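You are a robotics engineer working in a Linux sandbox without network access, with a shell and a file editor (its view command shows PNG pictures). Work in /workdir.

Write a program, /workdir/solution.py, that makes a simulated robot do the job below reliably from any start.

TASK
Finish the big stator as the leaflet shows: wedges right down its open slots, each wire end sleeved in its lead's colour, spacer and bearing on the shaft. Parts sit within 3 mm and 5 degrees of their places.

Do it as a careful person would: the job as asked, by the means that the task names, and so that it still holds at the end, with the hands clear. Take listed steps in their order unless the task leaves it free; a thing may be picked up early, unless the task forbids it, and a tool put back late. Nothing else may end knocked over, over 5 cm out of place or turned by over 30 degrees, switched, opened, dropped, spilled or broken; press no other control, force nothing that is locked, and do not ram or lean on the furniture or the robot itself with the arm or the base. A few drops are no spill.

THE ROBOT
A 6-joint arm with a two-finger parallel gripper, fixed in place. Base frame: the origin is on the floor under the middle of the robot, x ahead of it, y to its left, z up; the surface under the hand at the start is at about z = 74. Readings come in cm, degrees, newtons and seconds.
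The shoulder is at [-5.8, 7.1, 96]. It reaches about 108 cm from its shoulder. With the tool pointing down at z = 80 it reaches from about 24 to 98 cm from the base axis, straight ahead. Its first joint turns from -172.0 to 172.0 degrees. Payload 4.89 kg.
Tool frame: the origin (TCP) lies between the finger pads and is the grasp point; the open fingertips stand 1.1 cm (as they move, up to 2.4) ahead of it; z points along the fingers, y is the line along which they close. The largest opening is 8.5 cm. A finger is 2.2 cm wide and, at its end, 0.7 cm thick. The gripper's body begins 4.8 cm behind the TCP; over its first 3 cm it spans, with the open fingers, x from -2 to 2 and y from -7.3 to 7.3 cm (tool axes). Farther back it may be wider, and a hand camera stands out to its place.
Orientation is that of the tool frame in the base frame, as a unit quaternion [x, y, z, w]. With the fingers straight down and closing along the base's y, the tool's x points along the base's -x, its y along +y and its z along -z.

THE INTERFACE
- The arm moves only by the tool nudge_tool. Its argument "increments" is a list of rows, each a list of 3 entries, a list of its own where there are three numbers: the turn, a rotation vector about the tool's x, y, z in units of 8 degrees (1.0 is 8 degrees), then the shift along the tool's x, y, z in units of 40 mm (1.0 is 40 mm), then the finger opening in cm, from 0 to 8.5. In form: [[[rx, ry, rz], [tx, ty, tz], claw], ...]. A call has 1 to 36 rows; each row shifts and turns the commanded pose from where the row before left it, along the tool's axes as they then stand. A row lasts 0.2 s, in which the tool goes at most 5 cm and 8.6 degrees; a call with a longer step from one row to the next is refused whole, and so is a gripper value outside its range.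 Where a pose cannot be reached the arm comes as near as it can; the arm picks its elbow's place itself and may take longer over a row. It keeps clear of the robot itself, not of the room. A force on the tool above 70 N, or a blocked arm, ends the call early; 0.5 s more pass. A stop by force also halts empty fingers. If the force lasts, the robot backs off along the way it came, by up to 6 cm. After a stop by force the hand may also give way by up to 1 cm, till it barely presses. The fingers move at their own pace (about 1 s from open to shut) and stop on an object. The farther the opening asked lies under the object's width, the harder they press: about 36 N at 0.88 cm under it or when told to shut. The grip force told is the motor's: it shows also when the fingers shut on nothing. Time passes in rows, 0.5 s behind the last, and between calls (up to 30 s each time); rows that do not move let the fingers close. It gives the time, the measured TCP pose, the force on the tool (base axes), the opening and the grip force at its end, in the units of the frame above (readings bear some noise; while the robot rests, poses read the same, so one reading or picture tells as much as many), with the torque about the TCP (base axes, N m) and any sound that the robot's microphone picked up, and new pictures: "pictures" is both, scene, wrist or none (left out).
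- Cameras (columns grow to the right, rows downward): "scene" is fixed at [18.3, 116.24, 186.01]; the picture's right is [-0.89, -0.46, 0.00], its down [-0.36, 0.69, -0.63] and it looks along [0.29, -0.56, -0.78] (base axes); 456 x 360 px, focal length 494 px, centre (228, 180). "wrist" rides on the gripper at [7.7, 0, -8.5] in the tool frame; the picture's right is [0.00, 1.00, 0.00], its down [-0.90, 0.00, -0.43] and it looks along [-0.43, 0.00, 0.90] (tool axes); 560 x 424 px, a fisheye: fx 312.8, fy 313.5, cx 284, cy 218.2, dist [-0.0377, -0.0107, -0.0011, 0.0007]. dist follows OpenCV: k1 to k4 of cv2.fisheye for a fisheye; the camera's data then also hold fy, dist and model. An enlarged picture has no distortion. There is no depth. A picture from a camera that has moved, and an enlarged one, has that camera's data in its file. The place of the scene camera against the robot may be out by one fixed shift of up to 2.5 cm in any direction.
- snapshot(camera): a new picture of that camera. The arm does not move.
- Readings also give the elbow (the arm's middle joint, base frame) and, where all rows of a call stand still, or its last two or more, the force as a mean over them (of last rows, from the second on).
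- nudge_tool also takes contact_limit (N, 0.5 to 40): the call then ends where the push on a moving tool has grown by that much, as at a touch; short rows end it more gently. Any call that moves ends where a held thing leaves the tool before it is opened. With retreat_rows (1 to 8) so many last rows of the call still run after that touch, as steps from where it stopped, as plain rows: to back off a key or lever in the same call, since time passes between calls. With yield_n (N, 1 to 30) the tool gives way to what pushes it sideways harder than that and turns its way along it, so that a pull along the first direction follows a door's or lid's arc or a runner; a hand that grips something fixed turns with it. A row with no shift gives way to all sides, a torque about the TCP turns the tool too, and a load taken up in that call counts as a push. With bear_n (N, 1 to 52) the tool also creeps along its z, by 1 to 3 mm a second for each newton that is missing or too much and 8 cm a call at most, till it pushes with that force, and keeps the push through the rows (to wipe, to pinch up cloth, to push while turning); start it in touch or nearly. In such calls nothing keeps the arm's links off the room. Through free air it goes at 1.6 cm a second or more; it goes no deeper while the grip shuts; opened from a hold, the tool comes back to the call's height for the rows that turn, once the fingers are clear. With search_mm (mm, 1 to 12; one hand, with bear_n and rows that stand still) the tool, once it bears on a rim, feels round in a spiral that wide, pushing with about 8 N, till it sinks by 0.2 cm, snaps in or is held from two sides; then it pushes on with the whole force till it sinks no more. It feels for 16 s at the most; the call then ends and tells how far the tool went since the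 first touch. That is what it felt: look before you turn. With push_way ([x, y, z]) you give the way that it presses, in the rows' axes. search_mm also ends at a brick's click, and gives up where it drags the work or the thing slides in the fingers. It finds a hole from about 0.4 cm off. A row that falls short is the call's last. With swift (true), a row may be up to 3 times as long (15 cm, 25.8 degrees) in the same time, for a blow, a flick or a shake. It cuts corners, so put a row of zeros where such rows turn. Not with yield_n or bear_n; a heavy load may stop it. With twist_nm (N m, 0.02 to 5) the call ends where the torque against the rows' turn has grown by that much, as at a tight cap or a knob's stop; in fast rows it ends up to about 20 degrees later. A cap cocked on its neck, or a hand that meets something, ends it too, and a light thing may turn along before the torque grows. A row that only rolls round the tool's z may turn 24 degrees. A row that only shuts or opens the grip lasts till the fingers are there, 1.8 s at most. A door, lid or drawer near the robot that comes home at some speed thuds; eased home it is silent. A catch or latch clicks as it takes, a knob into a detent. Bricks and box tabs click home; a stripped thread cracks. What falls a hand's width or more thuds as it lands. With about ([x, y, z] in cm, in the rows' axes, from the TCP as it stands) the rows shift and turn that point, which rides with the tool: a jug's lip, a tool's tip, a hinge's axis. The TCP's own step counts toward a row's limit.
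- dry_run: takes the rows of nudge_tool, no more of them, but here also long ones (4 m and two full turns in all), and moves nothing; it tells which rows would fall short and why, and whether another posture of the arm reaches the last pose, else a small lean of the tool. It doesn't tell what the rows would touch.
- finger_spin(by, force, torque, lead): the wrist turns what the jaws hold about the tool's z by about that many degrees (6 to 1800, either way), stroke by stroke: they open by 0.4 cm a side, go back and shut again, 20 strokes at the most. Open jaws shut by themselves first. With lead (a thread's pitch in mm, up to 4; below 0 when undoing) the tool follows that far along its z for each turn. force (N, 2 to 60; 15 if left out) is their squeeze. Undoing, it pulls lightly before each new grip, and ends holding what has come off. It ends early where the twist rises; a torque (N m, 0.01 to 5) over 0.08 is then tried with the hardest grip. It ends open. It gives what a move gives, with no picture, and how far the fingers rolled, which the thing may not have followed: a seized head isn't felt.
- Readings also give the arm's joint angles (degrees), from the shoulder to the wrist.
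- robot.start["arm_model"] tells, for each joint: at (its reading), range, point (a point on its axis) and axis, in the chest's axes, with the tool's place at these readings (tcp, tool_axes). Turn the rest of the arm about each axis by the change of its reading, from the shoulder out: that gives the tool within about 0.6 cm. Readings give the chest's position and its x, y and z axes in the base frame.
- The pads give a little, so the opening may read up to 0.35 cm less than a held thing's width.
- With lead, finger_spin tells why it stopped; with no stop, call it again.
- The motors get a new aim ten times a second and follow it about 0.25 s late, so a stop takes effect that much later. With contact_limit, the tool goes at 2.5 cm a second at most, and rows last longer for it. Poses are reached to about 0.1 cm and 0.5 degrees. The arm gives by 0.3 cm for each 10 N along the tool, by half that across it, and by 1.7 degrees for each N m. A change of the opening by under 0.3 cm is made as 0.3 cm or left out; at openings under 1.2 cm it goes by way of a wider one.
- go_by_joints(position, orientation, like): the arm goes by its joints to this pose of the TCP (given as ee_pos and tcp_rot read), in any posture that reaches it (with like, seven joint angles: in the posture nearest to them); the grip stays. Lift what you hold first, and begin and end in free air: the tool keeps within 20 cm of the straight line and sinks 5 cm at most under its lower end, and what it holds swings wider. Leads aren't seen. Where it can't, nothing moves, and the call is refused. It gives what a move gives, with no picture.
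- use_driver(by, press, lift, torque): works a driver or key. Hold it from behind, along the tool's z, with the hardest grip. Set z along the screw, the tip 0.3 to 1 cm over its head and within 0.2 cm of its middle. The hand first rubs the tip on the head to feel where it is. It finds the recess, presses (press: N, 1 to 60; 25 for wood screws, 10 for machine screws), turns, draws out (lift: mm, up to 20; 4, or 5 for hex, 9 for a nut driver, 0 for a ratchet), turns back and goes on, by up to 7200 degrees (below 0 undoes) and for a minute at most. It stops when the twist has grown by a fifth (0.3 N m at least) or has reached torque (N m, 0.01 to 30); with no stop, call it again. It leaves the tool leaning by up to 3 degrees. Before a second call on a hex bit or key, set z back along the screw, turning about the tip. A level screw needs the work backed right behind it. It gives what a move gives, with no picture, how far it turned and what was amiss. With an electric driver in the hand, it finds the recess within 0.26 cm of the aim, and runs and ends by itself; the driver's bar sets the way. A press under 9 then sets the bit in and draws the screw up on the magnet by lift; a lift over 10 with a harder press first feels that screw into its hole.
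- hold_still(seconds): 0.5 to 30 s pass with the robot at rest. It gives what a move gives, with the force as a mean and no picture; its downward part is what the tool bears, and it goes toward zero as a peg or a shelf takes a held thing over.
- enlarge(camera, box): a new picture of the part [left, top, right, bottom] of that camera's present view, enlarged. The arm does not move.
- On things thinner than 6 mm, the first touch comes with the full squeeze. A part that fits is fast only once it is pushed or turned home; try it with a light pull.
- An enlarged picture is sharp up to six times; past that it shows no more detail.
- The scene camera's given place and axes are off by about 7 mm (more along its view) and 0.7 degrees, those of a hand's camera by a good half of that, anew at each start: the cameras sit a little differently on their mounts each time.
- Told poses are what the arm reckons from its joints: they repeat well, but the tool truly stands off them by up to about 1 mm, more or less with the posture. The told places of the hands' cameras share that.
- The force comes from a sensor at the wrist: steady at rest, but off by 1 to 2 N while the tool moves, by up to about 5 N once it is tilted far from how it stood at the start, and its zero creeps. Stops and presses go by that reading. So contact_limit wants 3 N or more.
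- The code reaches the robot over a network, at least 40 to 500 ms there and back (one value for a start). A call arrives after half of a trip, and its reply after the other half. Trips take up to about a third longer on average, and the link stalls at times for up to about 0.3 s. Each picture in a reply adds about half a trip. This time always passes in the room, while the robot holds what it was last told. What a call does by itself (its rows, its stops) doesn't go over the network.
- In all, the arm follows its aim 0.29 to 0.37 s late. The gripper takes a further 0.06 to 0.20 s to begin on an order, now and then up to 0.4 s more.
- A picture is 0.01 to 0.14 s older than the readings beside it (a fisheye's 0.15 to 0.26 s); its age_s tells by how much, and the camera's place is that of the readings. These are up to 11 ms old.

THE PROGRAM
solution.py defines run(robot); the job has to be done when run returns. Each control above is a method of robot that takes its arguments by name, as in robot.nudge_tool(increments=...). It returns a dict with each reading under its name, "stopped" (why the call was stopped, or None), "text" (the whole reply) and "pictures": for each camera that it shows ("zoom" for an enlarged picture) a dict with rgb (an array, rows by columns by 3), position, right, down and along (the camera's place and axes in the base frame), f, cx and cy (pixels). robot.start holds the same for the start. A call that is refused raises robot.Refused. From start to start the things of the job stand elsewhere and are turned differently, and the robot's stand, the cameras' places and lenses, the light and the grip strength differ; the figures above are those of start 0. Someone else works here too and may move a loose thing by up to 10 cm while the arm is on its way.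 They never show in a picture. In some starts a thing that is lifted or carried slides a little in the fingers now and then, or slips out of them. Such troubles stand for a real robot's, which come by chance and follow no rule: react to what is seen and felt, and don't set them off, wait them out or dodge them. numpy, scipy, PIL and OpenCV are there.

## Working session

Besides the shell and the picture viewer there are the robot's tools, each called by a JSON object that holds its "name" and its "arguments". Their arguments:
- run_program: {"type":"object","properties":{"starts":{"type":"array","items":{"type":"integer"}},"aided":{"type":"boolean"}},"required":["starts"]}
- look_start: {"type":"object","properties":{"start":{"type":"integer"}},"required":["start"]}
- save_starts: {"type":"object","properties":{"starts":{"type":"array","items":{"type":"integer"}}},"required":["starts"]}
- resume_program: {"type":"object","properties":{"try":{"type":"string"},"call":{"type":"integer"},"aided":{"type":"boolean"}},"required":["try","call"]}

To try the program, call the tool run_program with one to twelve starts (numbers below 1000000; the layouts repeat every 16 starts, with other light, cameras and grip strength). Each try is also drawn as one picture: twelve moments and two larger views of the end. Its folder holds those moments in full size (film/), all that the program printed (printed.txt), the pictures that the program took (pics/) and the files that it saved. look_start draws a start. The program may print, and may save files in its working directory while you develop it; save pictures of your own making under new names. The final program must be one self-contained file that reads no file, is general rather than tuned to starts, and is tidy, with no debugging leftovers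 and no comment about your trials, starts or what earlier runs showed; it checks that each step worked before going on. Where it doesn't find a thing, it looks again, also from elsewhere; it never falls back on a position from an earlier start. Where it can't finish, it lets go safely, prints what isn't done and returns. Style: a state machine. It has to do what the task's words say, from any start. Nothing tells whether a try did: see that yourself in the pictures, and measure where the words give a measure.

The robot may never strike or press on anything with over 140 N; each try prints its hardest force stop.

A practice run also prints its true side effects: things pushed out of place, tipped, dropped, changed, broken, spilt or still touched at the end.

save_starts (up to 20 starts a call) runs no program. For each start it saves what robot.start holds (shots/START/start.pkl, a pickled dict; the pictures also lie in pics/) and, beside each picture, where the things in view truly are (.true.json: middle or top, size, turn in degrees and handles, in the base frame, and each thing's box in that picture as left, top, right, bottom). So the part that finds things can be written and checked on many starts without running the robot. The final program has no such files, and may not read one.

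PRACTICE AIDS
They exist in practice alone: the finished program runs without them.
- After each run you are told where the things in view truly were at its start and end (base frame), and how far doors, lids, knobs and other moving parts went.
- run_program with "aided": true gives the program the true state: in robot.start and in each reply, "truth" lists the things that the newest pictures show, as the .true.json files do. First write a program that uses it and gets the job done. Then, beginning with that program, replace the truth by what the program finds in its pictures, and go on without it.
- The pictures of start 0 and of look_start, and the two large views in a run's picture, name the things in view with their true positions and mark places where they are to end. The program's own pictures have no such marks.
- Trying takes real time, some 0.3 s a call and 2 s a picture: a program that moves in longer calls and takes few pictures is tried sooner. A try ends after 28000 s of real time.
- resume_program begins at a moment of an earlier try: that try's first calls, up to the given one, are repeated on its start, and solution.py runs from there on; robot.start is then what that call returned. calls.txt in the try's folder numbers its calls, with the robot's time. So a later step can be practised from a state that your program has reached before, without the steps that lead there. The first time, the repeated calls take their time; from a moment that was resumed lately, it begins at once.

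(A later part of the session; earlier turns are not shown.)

View /workdir/m.png

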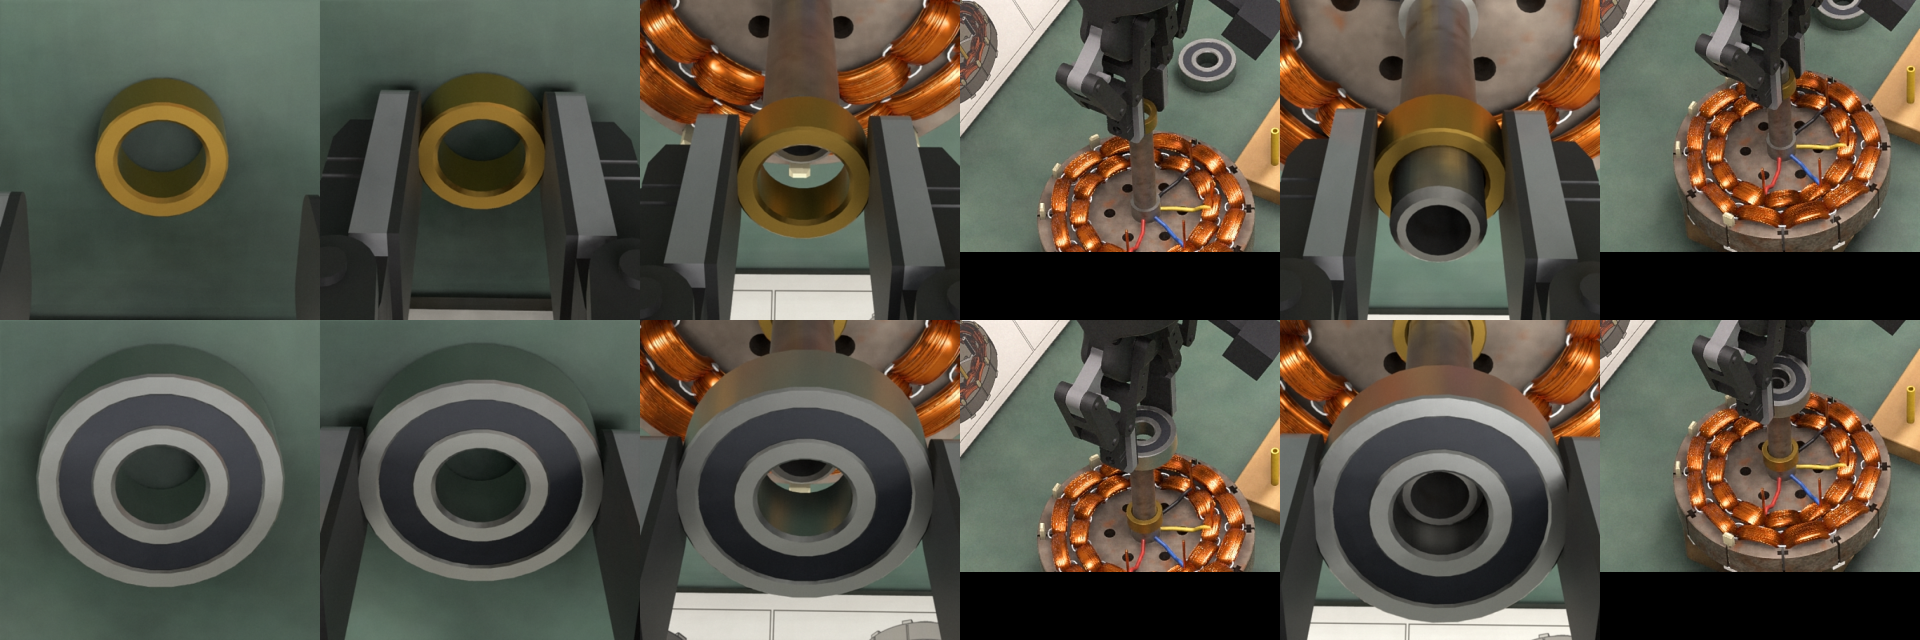

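View /workdir/m2.png

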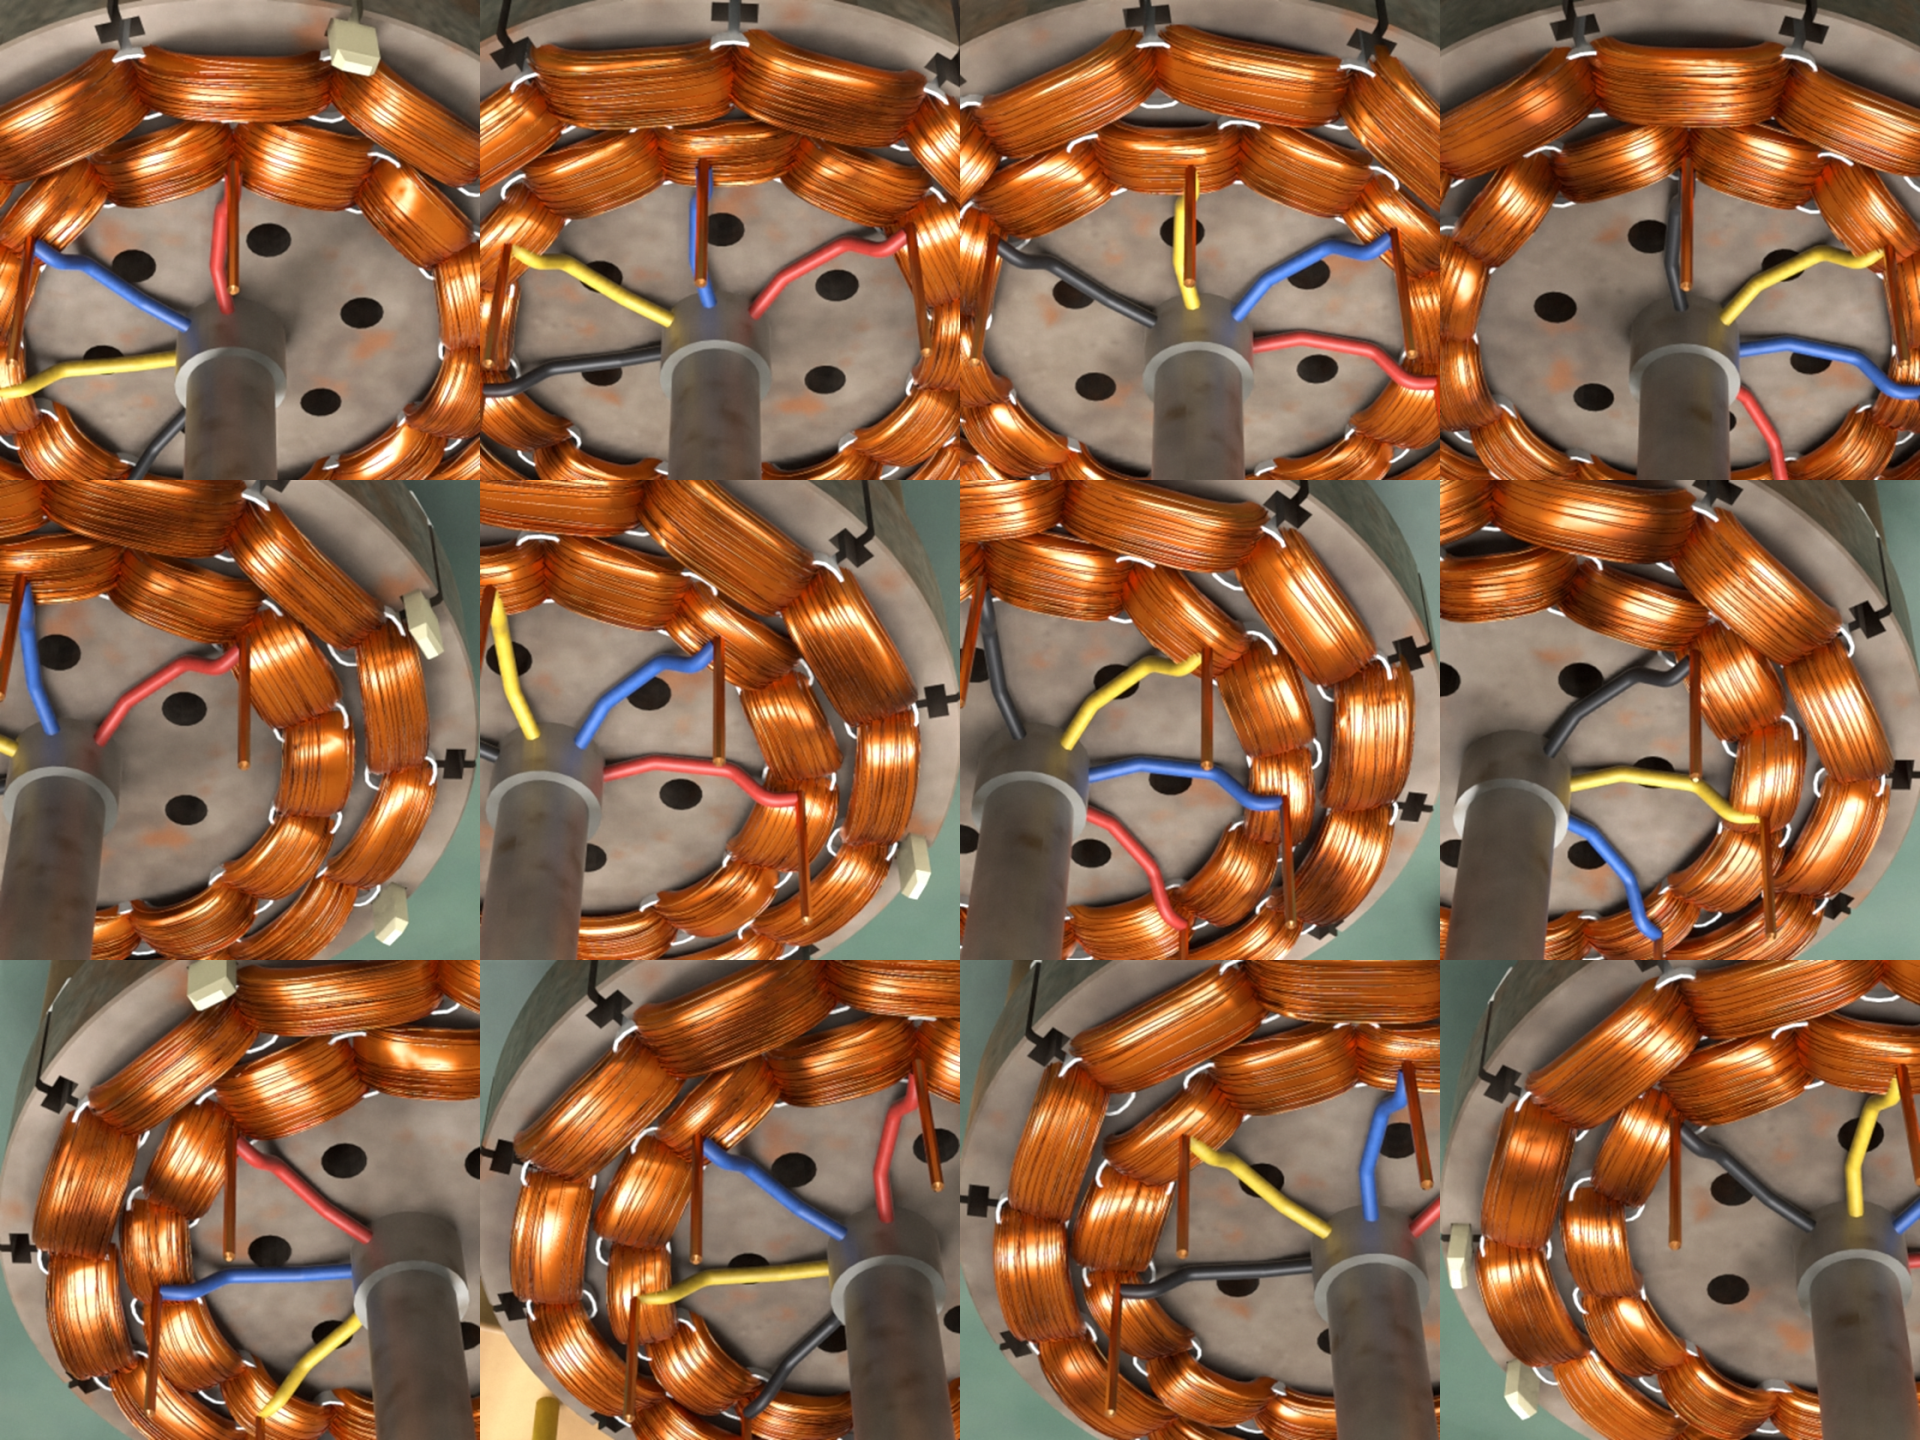

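```bash
cd /workdir; ls; cat dev/p1_vision.py
```

```text
data
dev
m.png
m2.png
m3.png
m_scene.png
m_wrist.png
pics
runs
shots
solution.py
start0
"""Finishes the rewound stator as its leaflet shows: wedges, spacer, bearing, sleeves.

Lengths are in cm and angles in degrees. The hand camera is calibrated on the stator;
each part is then measured where it stands, again in the fingers, and set in by sight
and touch.
"""
import cv2
import numpy as np
from scipy import ndimage
from scipy.optimize import least_squares
from scipy.spatial.transform import Rotation

UP = np.array([0.0, 0.0, 1.0])

# The stator: origin in the middle of the core's top, x to the back, heights over the core.
CORE_HEIGHT = 6.4
CORE_R = 7.0
SHAFT_TOP, SHAFT_BORE = 8.45, 0.487
VENT_CIRCLE, VENT_R = 2.344, 0.362
SLOT_IN, SLOT_OUT, SLOT_HALF = 6.47, 6.79, 0.339
SLOT_R = (SLOT_IN + SLOT_OUT) / 2
SLOT_ORDER = (60, 90, 120, 270, 150, 180, 210, 240)

# The hand: the camera's nominal place and axes (columns: right, down, along) in the tool frame.
CAMERA_AT = np.array([7.65, 0.0, -8.38])
CAMERA_AXES = np.array([[0.0, -0.9029, -0.4299], [1.0, 0.0, 0.0], [0.0, -0.4299, 0.9029]])


# ---------------------------------------------------------------- geometry

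def heading(angle):
    """The level unit vector(s) at this angle."""
    a = np.radians(angle)
    return np.stack([np.cos(a), np.sin(a), np.zeros_like(a)], -1)


def bearing_of(v):
    return float(np.degrees(np.arctan2(v[1], v[0])))


def wrap(angle, period=360.0):
    return (angle + period / 2) % period - period / 2


def turn(rotvec):
    return Rotation.from_rotvec(rotvec, degrees=True).as_matrix()


def unit(v):
    return v / np.maximum(np.linalg.norm(v, axis=-1, keepdims=True), 1e-12)


def pointing_down(yaw, lean=0.0):
    """Tool axes with the fingers down and the camera looking toward `yaw`.

    A positive lean turns the camera's view toward straight down.
    """
    return turn(UP * yaw) @ np.diag([-1.0, 1.0, -1.0]) @ turn([0, lean, 0])


def circle(centre, radius, n):
    """Points of a level circle and their outward normals."""
    out = heading(np.arange(n) * 360.0 / n)
    return np.asarray(centre) + radius * out, out


# ---------------------------------------------------------------- pictures

class View:
    """A picture with its camera.

    `mount` corrects the told camera: a shift and a turn in its own axes, and the
    focal length in per cent.
    """

    def __init__(self, picture, mount=None):
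        self.picture = picture
        self.rgb = picture.get("rgb")
        u, _, vt = np.linalg.svd(np.stack([picture[k] for k in ("right", "down", "along")], 1))
        self.told_axes, self.told_at = u @ vt, np.asarray(picture["position"], float)
        self.tool_axes = self.told_axes @ CAMERA_AXES.T
        self.tool_at = self.told_at - self.tool_axes @ CAMERA_AT
        self.centre = np.array([picture["cx"], picture["cy"]])
        self.dist = picture["dist"] if picture.get("model") == "fisheye" else None
        self.correct(np.zeros(7) if mount is None else mount)

    def correct(self, mount):
        self.at = self.told_at + self.told_axes @ mount[:3]
        self.axes = self.told_axes @ turn(mount[3:6])
        f = self.picture["f"]
        self.f = np.array([f, self.picture.get("fy", f)]) * (1 + mount[6] / 100)
        return self

    def project(self, points):
        c = (np.asarray(points, float) - self.at) @ self.axes
        if self.dist is None:
            return self.centre + self.f * c[..., :2] / np.maximum(c[..., 2:], 1e-3)
        r = np.maximum(np.linalg.norm(c[..., :2], axis=-1, keepdims=True), 1e-9)
        t = np.arctan2(r, c[..., 2:])
        bent = t * np.polyval([*self.dist[::-1], 1.0], np.minimum(t, 1.3) ** 2)
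        return self.centre + self.f * bent * c[..., :2] / r

    def shows(self, pixels, margin=2):
        h, w = self.rgb.shape[:2]
        return ((pixels > margin) & (pixels < np.array([w, h]) - margin)).all(-1)

    def plan(self, centre, half, step):
        """The picture laid on the level plane through `centre`, and the points of that plane."""
        g = np.arange(-round(half / step), round(half / step) + 1) * step
        points = np.asarray(centre) + np.stack(np.meshgrid(g, g, [0.0], indexing="ij"), -1)[:, :, 0]
        return sample(self.rgb, self.project(points), cv2.BORDER_CONSTANT), points


def sample(image, pixels, border=cv2.BORDER_REPLICATE):
    """The image at a 2-d array of pixel places."""
    p = np.clip(pixels - 0.5, -1e4, 1e4).astype(np.float32)
    return cv2.remap(image.astype(np.float32), p[..., 0], p[..., 1], cv2.INTER_LINEAR, borderMode=border)


def grey(rgb):
    return rgb.astype(np.float32).mean(-1)


def log_ratio(rgb, a, b):
    """How much channel a outweighs channel b, whatever the brightness."""
    return np.log((rgb[..., a] + 8.0) / (rgb[..., b] + 8.0)).astype(np.float32)


def peak(score):
    return np.unravel_index(np.argmax(score), score.shape)


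def area_mean(image, mask):
    return cv2.filter2D(image, -1, (mask / mask.sum()).astype(np.float32))


def polar_grid(half, step):
    g = np.arange(-round(half / step), round(half / step) + 1) * step
    x, y = np.meshgrid(g, g, indexing="ij")
    return np.hypot(x, y), np.degrees(np.arctan2(y, x))


def find_edges(image, pixels, normals, reach):
    """The steepest rise of the image along each normal within `reach` pixels, and its slope.

    With a colour image, the steepest change of either sign counts.
    """
    steps = np.arange(-reach - 1.5, reach + 1.51, 0.5)
    along = np.stack([-normals[:, 1], normals[:, 0]], 1)
    line = pixels[:, None] + steps[None, :, None] * normals[:, None]
    profile = sum(sample(image, line + k * along[:, None]) for k in (-1.5, 0, 1.5)) / 3
    slope = 2 * ndimage.gaussian_filter1d(profile, 1.6, axis=1, order=1)
    if slope.ndim == 3:
        slope = np.linalg.norm(slope, axis=2)
    rows = np.arange(len(pixels))
    i = np.argmax(slope[:, 3:-3], 1) + 3
    a, b, c = slope[rows, i - 1], slope[rows, i], slope[rows, i + 1]
    offset = steps[i] + 0.5 * np.clip(0.5 * (a - c) / np.minimum(a - 2 * b + c, -1e-9), -1, 1)
    return pixels + offset[:, None] * normals, np.where((b >= a) & (b >= c), b, 0.0)


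def level_normals(view, points, outward):
    """Picture normals of level edges that face `outward`."""
    pixels = view.project(points)
    along = unit(view.project(points + 0.01 * np.cross(UP, outward)) - pixels)
    normals = np.stack([along[:, 1], -along[:, 0]], 1)
    side = np.sum(normals * (view.project(points + 0.01 * outward) - pixels), 1)
    return pixels, normals * np.sign(side)[:, None]


# ---------------------------------------------------------------- the stator

def find_stator(view, centre, half):
    """Where the ring of copper windings lies in the picture, or None."""
    step = 0.3
    rgb, points = view.plan(centre, half, step)
    copper = (np.clip((log_ratio(rgb, 0, 1) - 0.15) / 0.3, 0, 1)
              * np.clip((log_ratio(rgb, 1, 2) - 0.1) / 0.3, 0, 1))
    r, angle = polar_grid(9.6, step)
    ring = np.min([area_mean(copper, (r > 3.8) & (r < 6.2) & (abs(wrap(angle - a)) < 60))
                   for a in range(0, 360, 60)], 0)
    score = ring - 0.7 * area_mean(copper, r < 2.7) - 0.7 * area_mean(copper, (r > 7.5) & (r < 9.5))
    return points[peak(score)] if score.max() > 0.3 else None


def stator_edges(slots):
    """Points on the edges of the stator's dark openings, and their normals, in its own frame."""
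    edges = [circle(VENT_CIRCLE * heading(a), VENT_R, 16) for a in range(30, 360, 60)]
    edges.append(circle(UP * SHAFT_TOP, SHAFT_BORE, 32))
    for angle in slots:
        out, side = heading(angle), heading(angle + 90)
        for s in (-1, 1):
            for r in np.linspace(SLOT_IN, SLOT_OUT, 7)[2:5]:
                edges.append(([r * out + s * SLOT_HALF * side], [s * side]))
            for w in (0.6 * s * SLOT_HALF, 0.75 * s * SLOT_HALF):
                edges.append(([SLOT_OUT * out + w * side, SLOT_IN * out + w * side], [out, -out]))
    return np.vstack([e[0] for e in edges]), np.vstack([e[1] for e in edges])


def match_stator(view, centre, yaws):
    """The middle and yaw that lay the vents and open slots best on dark spots of the picture."""
    step, reach = 0.06, 26
    rgb, points = view.plan(centre, 9.0, step)
    light = np.log(rgb.max(-1) + 12)
    dark = cv2.GaussianBlur(light, None, 0.45 / step) - cv2.GaussianBlur(light, None, 0.12 / step)
    dark = np.clip(dark, -0.1, 0.5)
    spots = np.vstack([VENT_CIRCLE * heading(np.arange(30, 360, 60.0)),
                       SLOT_R * heading(np.array(SLOT_ORDER, float))])
    mid = len(dark) // 2
    best = (-1.0, None, None)
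    for yaw in yaws:
        cells = np.round((spots @ turn(UP * yaw).T)[:, :2] / step).astype(int) + mid
        score = sum(dark[i - reach:i + reach + 1, j - reach:j + reach + 1] for i, j in cells) / len(cells)
        if score.max() > best[0]:
            i, j = peak(score)
            best = (score.max(), points[mid - reach + i, mid - reach + j], yaw)
    return best


def see_stator_edges(view, centre, yaw, slots, reach):
    """The stator's edge points (own frame) that the picture shows, their pixels and normals."""
    own, outward = stator_edges(slots)
    axes = turn(UP * yaw)
    pixels, normals = level_normals(view, centre + own @ axes.T, outward @ axes.T)
    found, slope = find_edges(grey(view.rgb), pixels, normals, reach)
    good = (slope > 5) & view.shows(pixels)
    return own[good], found[good], normals[good]


def edge_misfit(view, centre, yaw, seen):
    own, found, normals = seen
    return np.sum((view.project(centre + own @ turn(UP * yaw).T) - found) * normals, 1)


def calibrate(views, rough):
    """The stator's middle and yaw and the camera's mount error, from views all round it.

    Returns None where the model doesn't fit every view.
    """
    yaw = match_stator(views[0], rough, np.arange(0, 360, 1.5))[2]
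    seen = []
    for view in views:
        _, centre, own_yaw = match_stator(view, rough, yaw + np.arange(-3, 3.1, 0.75))
        pose = np.r_[centre, own_yaw, 0, 0]

        def tipped(x, view=view):
            """The view swung about the stator, which shifts the shaft's top against the core."""
            swing = turn([x[4], x[5], 0])
            view.correct(np.zeros(7))
            view.at, view.axes = x[:3] + swing @ (view.at - x[:3]), swing @ view.axes
            return view

        for reach in (7, 5, 3, 2):
            edges = see_stator_edges(tipped(pose), pose[:3], pose[3], SLOT_ORDER, reach)
            if len(edges[0]) < 80:
                return None
            pose = least_squares(lambda x: np.r_[edge_misfit(tipped(x), x[:3], x[3], edges), x[4:] * 0.3],
                                 pose, loss="cauchy", f_scale=reach / 5).x
        seen.append(edges)

    spread = np.array([0.5, 0.5, 0.5, 0.8, 0.8, 0.8, 0.5])

    def misfit(x):
        sway = x[11:].reshape(-1, 3)
        edges = [edge_misfit(v.correct(x[4:11]), x[:3] + s, x[3], e) for v, s, e in zip(views, sway, seen)]
        return np.r_[np.concatenate(edges), 0.3 * x[4:11] / spread, 0.3 * x[11:] / 0.015]

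    x = least_squares(misfit, np.r_[rough, yaw, np.zeros(7 + 3 * len(views))], loss="soft_l1", f_scale=0.5).x
    x = least_squares(misfit, x, loss="cauchy", f_scale=0.5).x
    errors = np.split(np.abs(misfit(x)), np.cumsum([len(e[0]) for e in seen]))[:-1]
    if max(np.median(e) for e in errors) > 0.45 or np.abs(x[11:]).max() > 0.12:
        return None
    return x[:3], x[3], x[4:11], [np.median(e) for e in errors], x[11:]
```

```bash
cd /workdir; cat dev/p3_hand.py; cat dev/x0.py; ls dev runs; tail -80 solution.py
```

```text
# ---------------------------------------------------------------- the hand

class Hand:
    """Moves the tool in the base frame and takes calibrated pictures."""

    def __init__(self, robot):
        self.robot = robot
        self.reply = robot.start
        self.opening = 8.5
        self.mount = np.zeros(7)
        self.lens = robot.start["pictures"]["wrist"]

    @property
    def at(self):
        return np.array(self.reply["ee_pos"], float)

    @property
    def axes(self):
        return Rotation.from_quat(self.reply["tcp_rot"]).as_matrix()

    @property
    def yaw(self):
        return bearing_of(np.cross(self.axes[:, 1], UP))

    @property
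    def lean(self):
        z = self.axes[:, 2]
        return float(np.degrees(np.arctan2(-z @ heading(self.yaw), -z[2])))

    @property
    def width(self):
        return self.reply["gripper_width"]

    def send(self, rows, **options):
        """Runs the rows; tells whether they ran to their end."""
        for i in range(0, len(rows), 36):
            self.reply = self.robot.nudge_tool(increments=rows[i:i + 36], **options)
            if self.reply["stopped"]:
                return False
        return True

    def row(self, rotvec=(0, 0, 0), shift=(0, 0, 0)):
        return [[float(a) / 8 for a in rotvec], [float(s) / 4 for s in shift], float(self.opening)]

    def travel(self, *stops, pace=3.5, **options):
        """Goes in straight lines through the stops, each (place, yaw, lean).

        The yaw turns the way that keeps the camera on the robot's side of the wrist.
        """
        at, axes, lean = self.at, self.axes, self.lean
        yaw = bearing_of(at) + wrap(self.yaw - bearing_of(at))
        rows = []
        for place, to_yaw, to_lean in stops:
            to_yaw = bearing_of(place) + wrap(to_yaw - bearing_of(place))
            swing = np.hypot(to_yaw - yaw, to_lean - lean)
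            n = int(max(np.linalg.norm(place - at) / pace, swing / 7.0)) + 1
            for k in range(1, n + 1):
                then = pointing_down(yaw + (to_yaw - yaw) * k / n, lean + (to_lean - lean) * k / n)
                rotvec = Rotation.from_matrix(axes.T @ then).as_rotvec(degrees=True)
                rows.append(self.row(rotvec, axes.T @ (place - at) / n))
                axes = then
            at, yaw, lean = place, to_yaw, to_lean
        return self.send(rows + [self.row()], **options)

    def shift(self, *legs, pace=0.5, rest=1, **options):
        """Shifts the tool by one leg after the other (base axes), `pace` cm a row."""
        rows = []
        for leg in legs:
            n = int(np.linalg.norm(leg) / pace - 1e-6) + 1
            rows += [self.row(shift=self.axes.T @ leg / n)] * n
        return self.send(rows + [self.row()] * rest, **options)

    def grip(self, opening):
        self.opening = opening
        self.send([self.row()])

    def look(self):
        return View(self.robot.snapshot(camera="wrist")["pictures"]["wrist"], self.mount)

    def zoom(self, points, margin=8):
        """An enlarged picture that holds these points."""
        axes = self.axes @ CAMERA_AXES
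        now = dict(self.lens, position=self.at + self.axes @ CAMERA_AT,
                   right=axes[:, 0], down=axes[:, 1], along=axes[:, 2])
        pixels = View(now, self.mount).project(np.reshape(points, (-1, 3)))
        size = np.array(self.lens["rgb"].shape[1::-1])
        half = min(max(np.ptp(pixels, axis=0).max() / 2 + margin, 47), size.min() / 2)
        middle = np.clip((pixels.min(0) + pixels.max(0)) / 2, half, size - half)
        box = [int(v) for v in (*(middle - half), *(middle + half))]
        return View(self.robot.enlarge(camera="wrist", box=box)["pictures"]["zoom"], self.mount)


def viewpoint(target, distance, yaw, lean):
    """The stop from which the camera looks straight at the target."""
    axes = pointing_down(yaw, lean)
    return target - distance * axes @ CAMERA_AXES[:, 2] - axes @ CAMERA_AT, yaw, lean

import pickle
def keep(name, v, h=None):
    cv2.imwrite(name+'.png', v.rgb[:,:,::-1]); pickle.dump(dict(pic=v.picture, mount=None if h is None else h.mount, last=None if h is None else {k:x for k,x in h.reply.items() if k!='pictures'}), open(name+'.pkl','wb'))
def say(h, tag):
    r=h.reply; print(tag, r['time_s'], r['ee_pos'], 'F',r['force'], 'w',r['gripper_width'], r['finger_force'], r['stopped'], [l for l in r['text'].split('\n') if l.split(':')[0] not in ('time_s','ee_pos','tcp_rot','force','mean force','wrist_torque','gripper_width','finger_force','joint angles','elbow','chest position','chest axes',"joints allow a turn about the tool's z of")])
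def scene(h, name, X, half=38):
    u=View(h.robot.start['pictures']['scene']).project(X)
    r=h.robot.enlarge(camera='scene', box=[int(u[0]-half),int(u[1]-half*.8),int(u[0]+half),int(u[1]+half*.8)])
    cv2.imwrite(name+'.png', r['pictures']['zoom']['rgb'][:,:,::-1])
def setup(robot):
    h=Hand(robot)
    c=find_stator(View(robot.start['pictures']['scene']), np.array([45,0,81.]), 90); az=bearing_of(c)
    h.travel(viewpoint(c,40,az,8)); c=find_stator(h.look(),c,15); c[2]=80.45
    V=[]
    for yaw,lean,d in [(0,10,28),(-80,0,26),(0,-20,28),(80,0,26)]:
        h.travel(viewpoint(c+UP,d,az+yaw,lean)); V.append(h.zoom(np.vstack([circle(c,7.3,12)[0],c+UP*9])))
    c,yaw,h.mount,*_=calibrate(V,c); print(c,yaw,h.mount)
    return h,c,yaw
def resumed(robot):
    robot.start['pictures']={k:robot.snapshot(camera=k)['pictures'][k] for k in('wrist','scene')}
    return Hand(robot)
dev:
an5.py
ba0.py
ba1.py
base.py
coarse.py
e1.py
e2.py
e3.py
e4.py
e5.py
e6.py
edge.py
last.sh
mont.py
p1_vision.py
p3_hand.py
t1.py
t2.py
x0.py
x1.py
x2.py
x3.py

runs:
002_start0
003_start0
004_start0
005_start0
006_start0
008_start0
008_start1
008_start2
008_start3
008_start4
008_start5
008_start6
008_start7
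009_start10
009_start11
009_start12
009_start13
009_start14
009_start15
009_start8
009_start9
010_start0
011_start0
012_start0
013_start0
        """Shifts the tool by one leg after the other (base axes), `pace` cm a row."""
        rows = []
        for leg in legs:
            n = int(np.linalg.norm(leg) / pace - 1e-6) + 1
            rows += [self.row(shift=self.axes.T @ leg / n)] * n
        return self.send(rows + [self.row()] * rest, **options)

    def grip(self, opening):
        self.opening = opening
        self.send([self.row()])

    def look(self):
        return View(self.robot.snapshot(camera="wrist")["pictures"]["wrist"], self.mount)

    def zoom(self, points, margin=8):
        """An enlarged picture that holds these points."""
        axes = self.axes @ CAMERA_AXES
        now = dict(self.lens, position=self.at + self.axes @ CAMERA_AT,
                   right=axes[:, 0], down=axes[:, 1], along=axes[:, 2])
        pixels = View(now, self.mount).project(np.reshape(points, (-1, 3)))
        size = np.array(self.lens["rgb"].shape[1::-1])
        half = min(max(np.ptp(pixels, axis=0).max() / 2 + margin, 47), size.min() / 2)
        middle = np.clip((pixels.min(0) + pixels.max(0)) / 2, half, size - half)
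        box = [int(v) for v in (*(middle - half), *(middle + half))]
        return View(self.robot.enlarge(camera="wrist", box=box)["pictures"]["zoom"], self.mount)


def viewpoint(target, distance, yaw, lean):
    """The stop from which the camera looks straight at the target."""
    axes = pointing_down(yaw, lean)
    return target - distance * axes @ CAMERA_AXES[:, 2] - axes @ CAMERA_AT, yaw, lean

import pickle
def keep(name, v, h=None):
    cv2.imwrite(name+'.png', v.rgb[:,:,::-1]); pickle.dump(dict(pic=v.picture, mount=None if h is None else h.mount, last=None if h is None else {k:x for k,x in h.reply.items() if k!='pictures'}), open(name+'.pkl','wb'))
def say(h, tag):
    r=h.reply; print(tag, r['time_s'], r['ee_pos'], 'F',r['force'], 'w',r['gripper_width'], r['finger_force'], r['stopped'], [l for l in r['text'].split('\n') if l.split(':')[0] not in ('time_s','ee_pos','tcp_rot','force','mean force','wrist_torque','gripper_width','finger_force','joint angles','elbow','chest position','chest axes',"joints allow a turn about the tool's z of")])
def scene(h, name, X, half=38):
    u=View(h.robot.start['pictures']['scene']).project(X)
    r=h.robot.enlarge(camera='scene', box=[int(u[0]-half),int(u[1]-half*.8),int(u[0]+half),int(u[1]+half*.8)])
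    cv2.imwrite(name+'.png', r['pictures']['zoom']['rgb'][:,:,::-1])
def setup(robot):
    h=Hand(robot)
    c=find_stator(View(robot.start['pictures']['scene']), np.array([45,0,81.]), 90); az=bearing_of(c)
    h.travel(viewpoint(c,40,az,8)); c=find_stator(h.look(),c,15); c[2]=80.45
    V=[]
    for yaw,lean,d in [(0,10,28),(-80,0,26),(0,-20,28),(80,0,26)]:
        h.travel(viewpoint(c+UP,d,az+yaw,lean)); V.append(h.zoom(np.vstack([circle(c,7.3,12)[0],c+UP*9])))
    c,yaw,h.mount,*_=calibrate(V,c); print(c,yaw,h.mount)
    return h,c,yaw
def resumed(robot):
    robot.start['pictures']={k:robot.snapshot(camera=k)['pictures'][k] for k in('wrist','scene')}
    return Hand(robot)
def say(h, tag):
    r=h.reply; print(tag, r['time_s'], r['ee_pos'], 'F',r['force'], 'w',r['gripper_width'], (r['stopped'] or '')[:30], [l for l in r['text'].split('\n') if 'sound' in l or 'click' in l or 'reach' in l] or '')
def run(robot):
    h=resumed(robot); h.opening=0
    h.mount=np.array([-0.108,-0.197,-0.473,-0.157,-0.168,-0.66,0.345]); c=np.array([64.58,46.467,80.478]); S=c+SLOT_R*heading(90.)
    for i in range(9):
        h.shift(-UP*.2,pace=.1,rest=3); say(h,'push')
        if abs(h.reply['force'][2])>28: break
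    h.shift(UP*2); keep('a0',h.zoom([S,S+UP*3]),h); h.shift(UP*8,pace=3); h.grip(8.5)
    for k,a in enumerate((105,152,203,255)):
        W=c+4.1*heading(float(a))+UP*2.2
        for j,(dy,lean) in enumerate([(0,-15),(45,-15),(-45,-15)]):
            h.travel((np.r_[h.at[:2],97],h.yaw,0),viewpoint(W,23,a-180+dy,lean)); keep(f'w{k}{j}',h.zoom([W]),h)
    for name,X,hh in (('s',[77.88,39.47,74.08],1.0),('b',[69.88,28.67,74.08],1.3)):
        X=np.array(X); g=X+UP*(0.25+2.3); h.opening=4.0 if name=='s' else 6
        h.travel((np.r_[h.at[:2],97],h.yaw,0),(np.r_[g[:2],97],0,0),(g+UP*3,0,0)); keep(name+'0',h.zoom(circle(X+UP,2.3,8)[0]),h)
        h.shift(-UP*3,contact_limit=6); say(h,'down'); h.grip(0); say(h,'grip'); keep(name+'1',h.zoom(circle(X+UP,2.3,8)[0]),h)
        t=c+UP*(8.45+.6+2.55)
        h.travel((np.r_[g[:2],95],0,0),(np.r_[t[:2],95],0,0),(t,0,0)); say(h,'over'); keep(name+'2',h.zoom(circle(c+UP*9.3,2.3,8)[0]),h); scene(h,name+'3',c+UP*9)
        h.shift(-UP*2,pace=.15,contact_limit=6); say(h,'on')
        if h.reply['stopped']: h.shift(UP*.0); 
        h.shift(-UP*7,pace=.25,contact_limit=6); say(h,'slide')
        for i in range(9):
            h.shift(-UP*.2,pace=.1,rest=3); say(h,'push')
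            if abs(h.reply['force'][2])>18: break
        keep(name+'4',h.zoom(circle(h.at-UP*2,2.3,8)[0]),h); scene(h,name+'5',c+UP*3)
        h.grip(h.width+.8); h.shift(UP*9,pace=2)
```

View /workdir/start0/pics/000_scene.png

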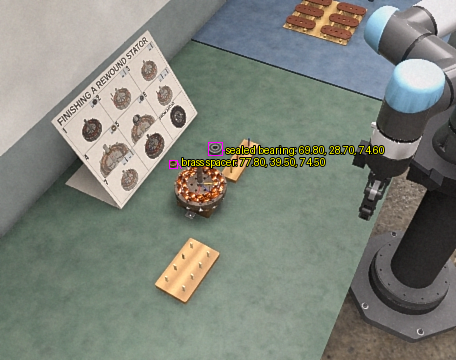

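```bash
cd /workdir; cat dev/mont.py; ls runs/013_start0 data/s0; cat runs/013_start0/printed.txt | head -70; cat shots/0/pics/*scene*.true.json | head -c 5000
```

```text
import sys, cv2, numpy as np
def mont(out, files, cols=3, size=None):
    ims=[cv2.imread(f) if isinstance(f,str) else f for f in files]
    if size: ims=[cv2.resize(i,(size,int(i.shape[0]*size/i.shape[1])),interpolation=cv2.INTER_AREA if size<i.shape[1] else cv2.INTER_CUBIC) for i in ims]
    h=max(i.shape[0] for i in ims); w=max(i.shape[1] for i in ims)
    rows=(len(ims)+cols-1)//cols
    M=np.zeros((rows*h,cols*w,3),np.uint8)
    for k,i in enumerate(ims): M[k//cols*h:k//cols*h+i.shape[0],k%cols*w:k%cols*w+i.shape[1]]=i
    cv2.imwrite(out,M)
if __name__=='__main__':
    mont(sys.argv[1], sys.argv[4:], int(sys.argv[2]), int(sys.argv[3]) or None)
data/s0:
calls.txt
film
film.png
leaf.pkl
leaf.png
over.pkl
pics
printed.txt
solution.py
v0.pkl
v0.png
v1.pkl
v1.png
v2.pkl
v2.png
v3.pkl
v3.png

runs/013_start0:
a0.pkl
a0.png
b0.pkl
b0.png
b1.pkl
b1.png
b2.pkl
b2.png
b3.png
b4.pkl
b4.png
b5.png
calls.txt
film
film.png
pics
printed.txt
s0.pkl
s0.png
s1.pkl
s1.png
s2.pkl
s2.png
s3.png
s4.pkl
s4.png
s5.png
solution.py
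w00.pkl
w00.png
w01.pkl
w01.png
w02.pkl
w02.png
w10.pkl
w10.png
w11.pkl
w11.png
w12.pkl
w12.png
w20.pkl
w20.png
w21.pkl
w21.png
w22.pkl
w22.png
w30.pkl
w30.png
w31.pkl
w31.png
w32.pkl
w32.png
push 85.2 [64.65, 53.49, 83.82] F [-2.5, -1.4, 10.5] w 0.0  
push 87.2 [64.65, 53.49, 83.79] F [-2.7, -1.4, 12.5] w 0.0  
push 89.3 [64.63, 53.5, 83.74] F [-3.5, -2.2, 16.0] w 0.0  
push 91.3 [64.64, 53.51, 83.71] F [-4.3, -2.3, 19.6] w 0.0  
push 93.4 [64.63, 53.52, 83.7] F [-5.4, -3.5, 23.8] w 0.0  
push 95.4 [64.63, 53.52, 83.68] F [-5.7, -3.7, 25.3] w 0.0  
push 97.4 [64.65, 53.53, 83.63] F [-6.8, -4.2, 28.9] w 0.0  
down 166.7 [77.81, 39.51, 76.67] F [-0.5, 0.3, 0.1] w 4.0  
grip 168.5 [77.81, 39.51, 76.67] F [-0.6, 0.1, 0.0] w 2.28  
over 172.6 [64.52, 46.52, 92.02] F [-1.0, -0.2, 0.0] w 2.28  
on 176.2 [64.61, 46.47, 91.3] F [0.4, 0.1, 0.3] w 2.28 stopped in row 9: the force on 
slide 179.3 [64.63, 46.48, 91.04] F [-0.3, -0.2, 0.7] w 2.24 stopped in row 4: the force on 
push 181.3 [64.63, 46.49, 91.04] F [-0.4, -2.8, 4.1] w 2.24  
push 183.3 [64.62, 46.48, 91.02] F [-1.7, -1.4, 7.5] w 2.24  
push 185.4 [64.59, 46.47, 90.99] F [-2.5, -1.6, 10.9] w 2.24  
push 187.5 [64.59, 46.46, 90.89] F [-2.7, -1.8, 12.0] w 2.24  
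push 189.5 [64.54, 46.48, 90.36] F [-1.7, -0.2, 6.1] w 2.24  
push 191.5 [64.54, 46.47, 89.84] F [-0.4, 0.2, 0.0] w 2.24  
push 193.6 [64.56, 46.46, 89.6] F [-0.5, -0.5, 0.0] w 2.24  
push 195.6 [64.56, 46.49, 89.41] F [0.0, -0.6, 0.5] w 2.24  
push 197.6 [64.55, 46.49, 89.27] F [-0.2, -0.4, 0.2] w 2.24  
down 209.2 [69.98, 28.69, 76.72] F [-0.8, -0.4, 0.1] w 6.04  
grip 211.8 [69.98, 28.69, 76.73] F [-0.8, -0.4, 0.3] w 4.16  
over 216.1 [64.47, 46.53, 92.02] F [-0.8, 0.4, -0.4] w 4.16  
on 219.1 [64.44, 46.53, 91.6] F [-0.3, 0.4, 0.2] w 4.16 stopped in row 7: the force on 
slide 222.2 [64.56, 46.48, 91.33] F [1.3, 0.1, -1.0] w 4.16 stopped in row 4: the force on 
push 224.2 [64.55, 46.48, 91.33] F [2.1, 1.2, 1.1] w 4.16  
push 226.3 [64.55, 46.48, 91.32] F [1.7, 0.8, 4.7] w 4.16  
push 228.3 [64.52, 46.47, 91.16] F [1.3, 0.5, 5.8] w 4.16  
push 230.3 [64.52, 46.47, 91.15] F [-1.5, -1.1, 9.5] w 4.16  
push 232.3 [64.53, 46.47, 91.04] F [-1.7, -1.3, 11.3] w 4.16  
push 234.3 [64.57, 46.47, 90.75] F [-0.4, -3.0, 9.5] w 4.08  
push 236.4 [64.57, 46.46, 90.72] F [0.4, 0.0, 12.4] w 4.08  
push 238.5 [64.55, 46.48, 90.68] F [0.8, -2.1, 15.7] w 4.08  
push 240.5 [64.55, 46.47, 90.58] F [0.1, -0.2, 16.7] w 4.08  
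{"time_s": 0.0, "things": [{"name": "red sleeve", "centre": [60.9, 31.6, 77.3], "size": [0.6, 0.6, 3.4], "yaw": -90.0, "tilt": 0, "foot_top_z": [75.6, 79.0]}, {"name": "yellow sleeve", "centre": [60.9, 35.4, 77.3], "size": [0.6, 0.6, 3.4], "yaw": -90.0, "tilt": 0, "foot_top_z": [75.6, 79.0]}, {"name": "brass spacer", "centre": [77.8, 39.5, 74.5], "size": [2.3, 2.3, 1.0], "yaw": 85.0, "tilt": 0, "foot_top_z": [74.0, 75.0], "box": [169, 160, 177, 168]}, {"name": "sealed bearing", "centre": [69.8, 28.7, 74.6], "size": [4.2, 4.2, 1.3], "yaw": 85.0, "tilt": 0, "foot_top_z": [74.0, 75.3], "box": [208, 142, 222, 155]}]}
```

```bash
cd /workdir; python3 dev/mont.py m.png 2 0 data/s0/leaf.png data/s3/leaf.png; ls runs/00[2-6]*/ | head -80; python3 dev/mont.py m2.png 4 380 runs/013_start0/w0?.png runs/013_start0/w1?.png runs/013_start0/w2?.png runs/013_start0/w3?.png
```

```text
runs/002_start0/:
calls.txt
film
film.png
pics
printed.txt
solution.py

runs/003_start0/:
calls.txt
film
film.png
leaf0.png
leaf1.png
leaf2.png
leaf3.png
leaf4.png
leaf5.png
leaf6.png
leaf7.png
leaf8.png
pics
printed.txt
solution.py
st0.png
st1.png
st2.png
st3.png
st4.png

runs/004_start0/:
calls.txt
film
film.png
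pics
printed.txt
solution.py
v0.pkl
v0.png
v1.pkl
v1.png
v10.pkl
v10.png
v11.pkl
v11.png
v12.pkl
v12.png
v13.pkl
v13.png
v14.pkl
v14.png
v15.pkl
v15.png
v16.pkl
v16.png
v17.pkl
v17.png
v18.pkl
v18.png
v2.pkl
v2.png
v3.pkl
v3.png
v4.pkl
v4.png
v5.pkl
v5.png
v6.pkl
v6.png
v7.pkl
v7.png
v8.pkl
v8.png
v9.pkl
v9.png

runs/005_start0/:
calls.txt
film
film.png
```

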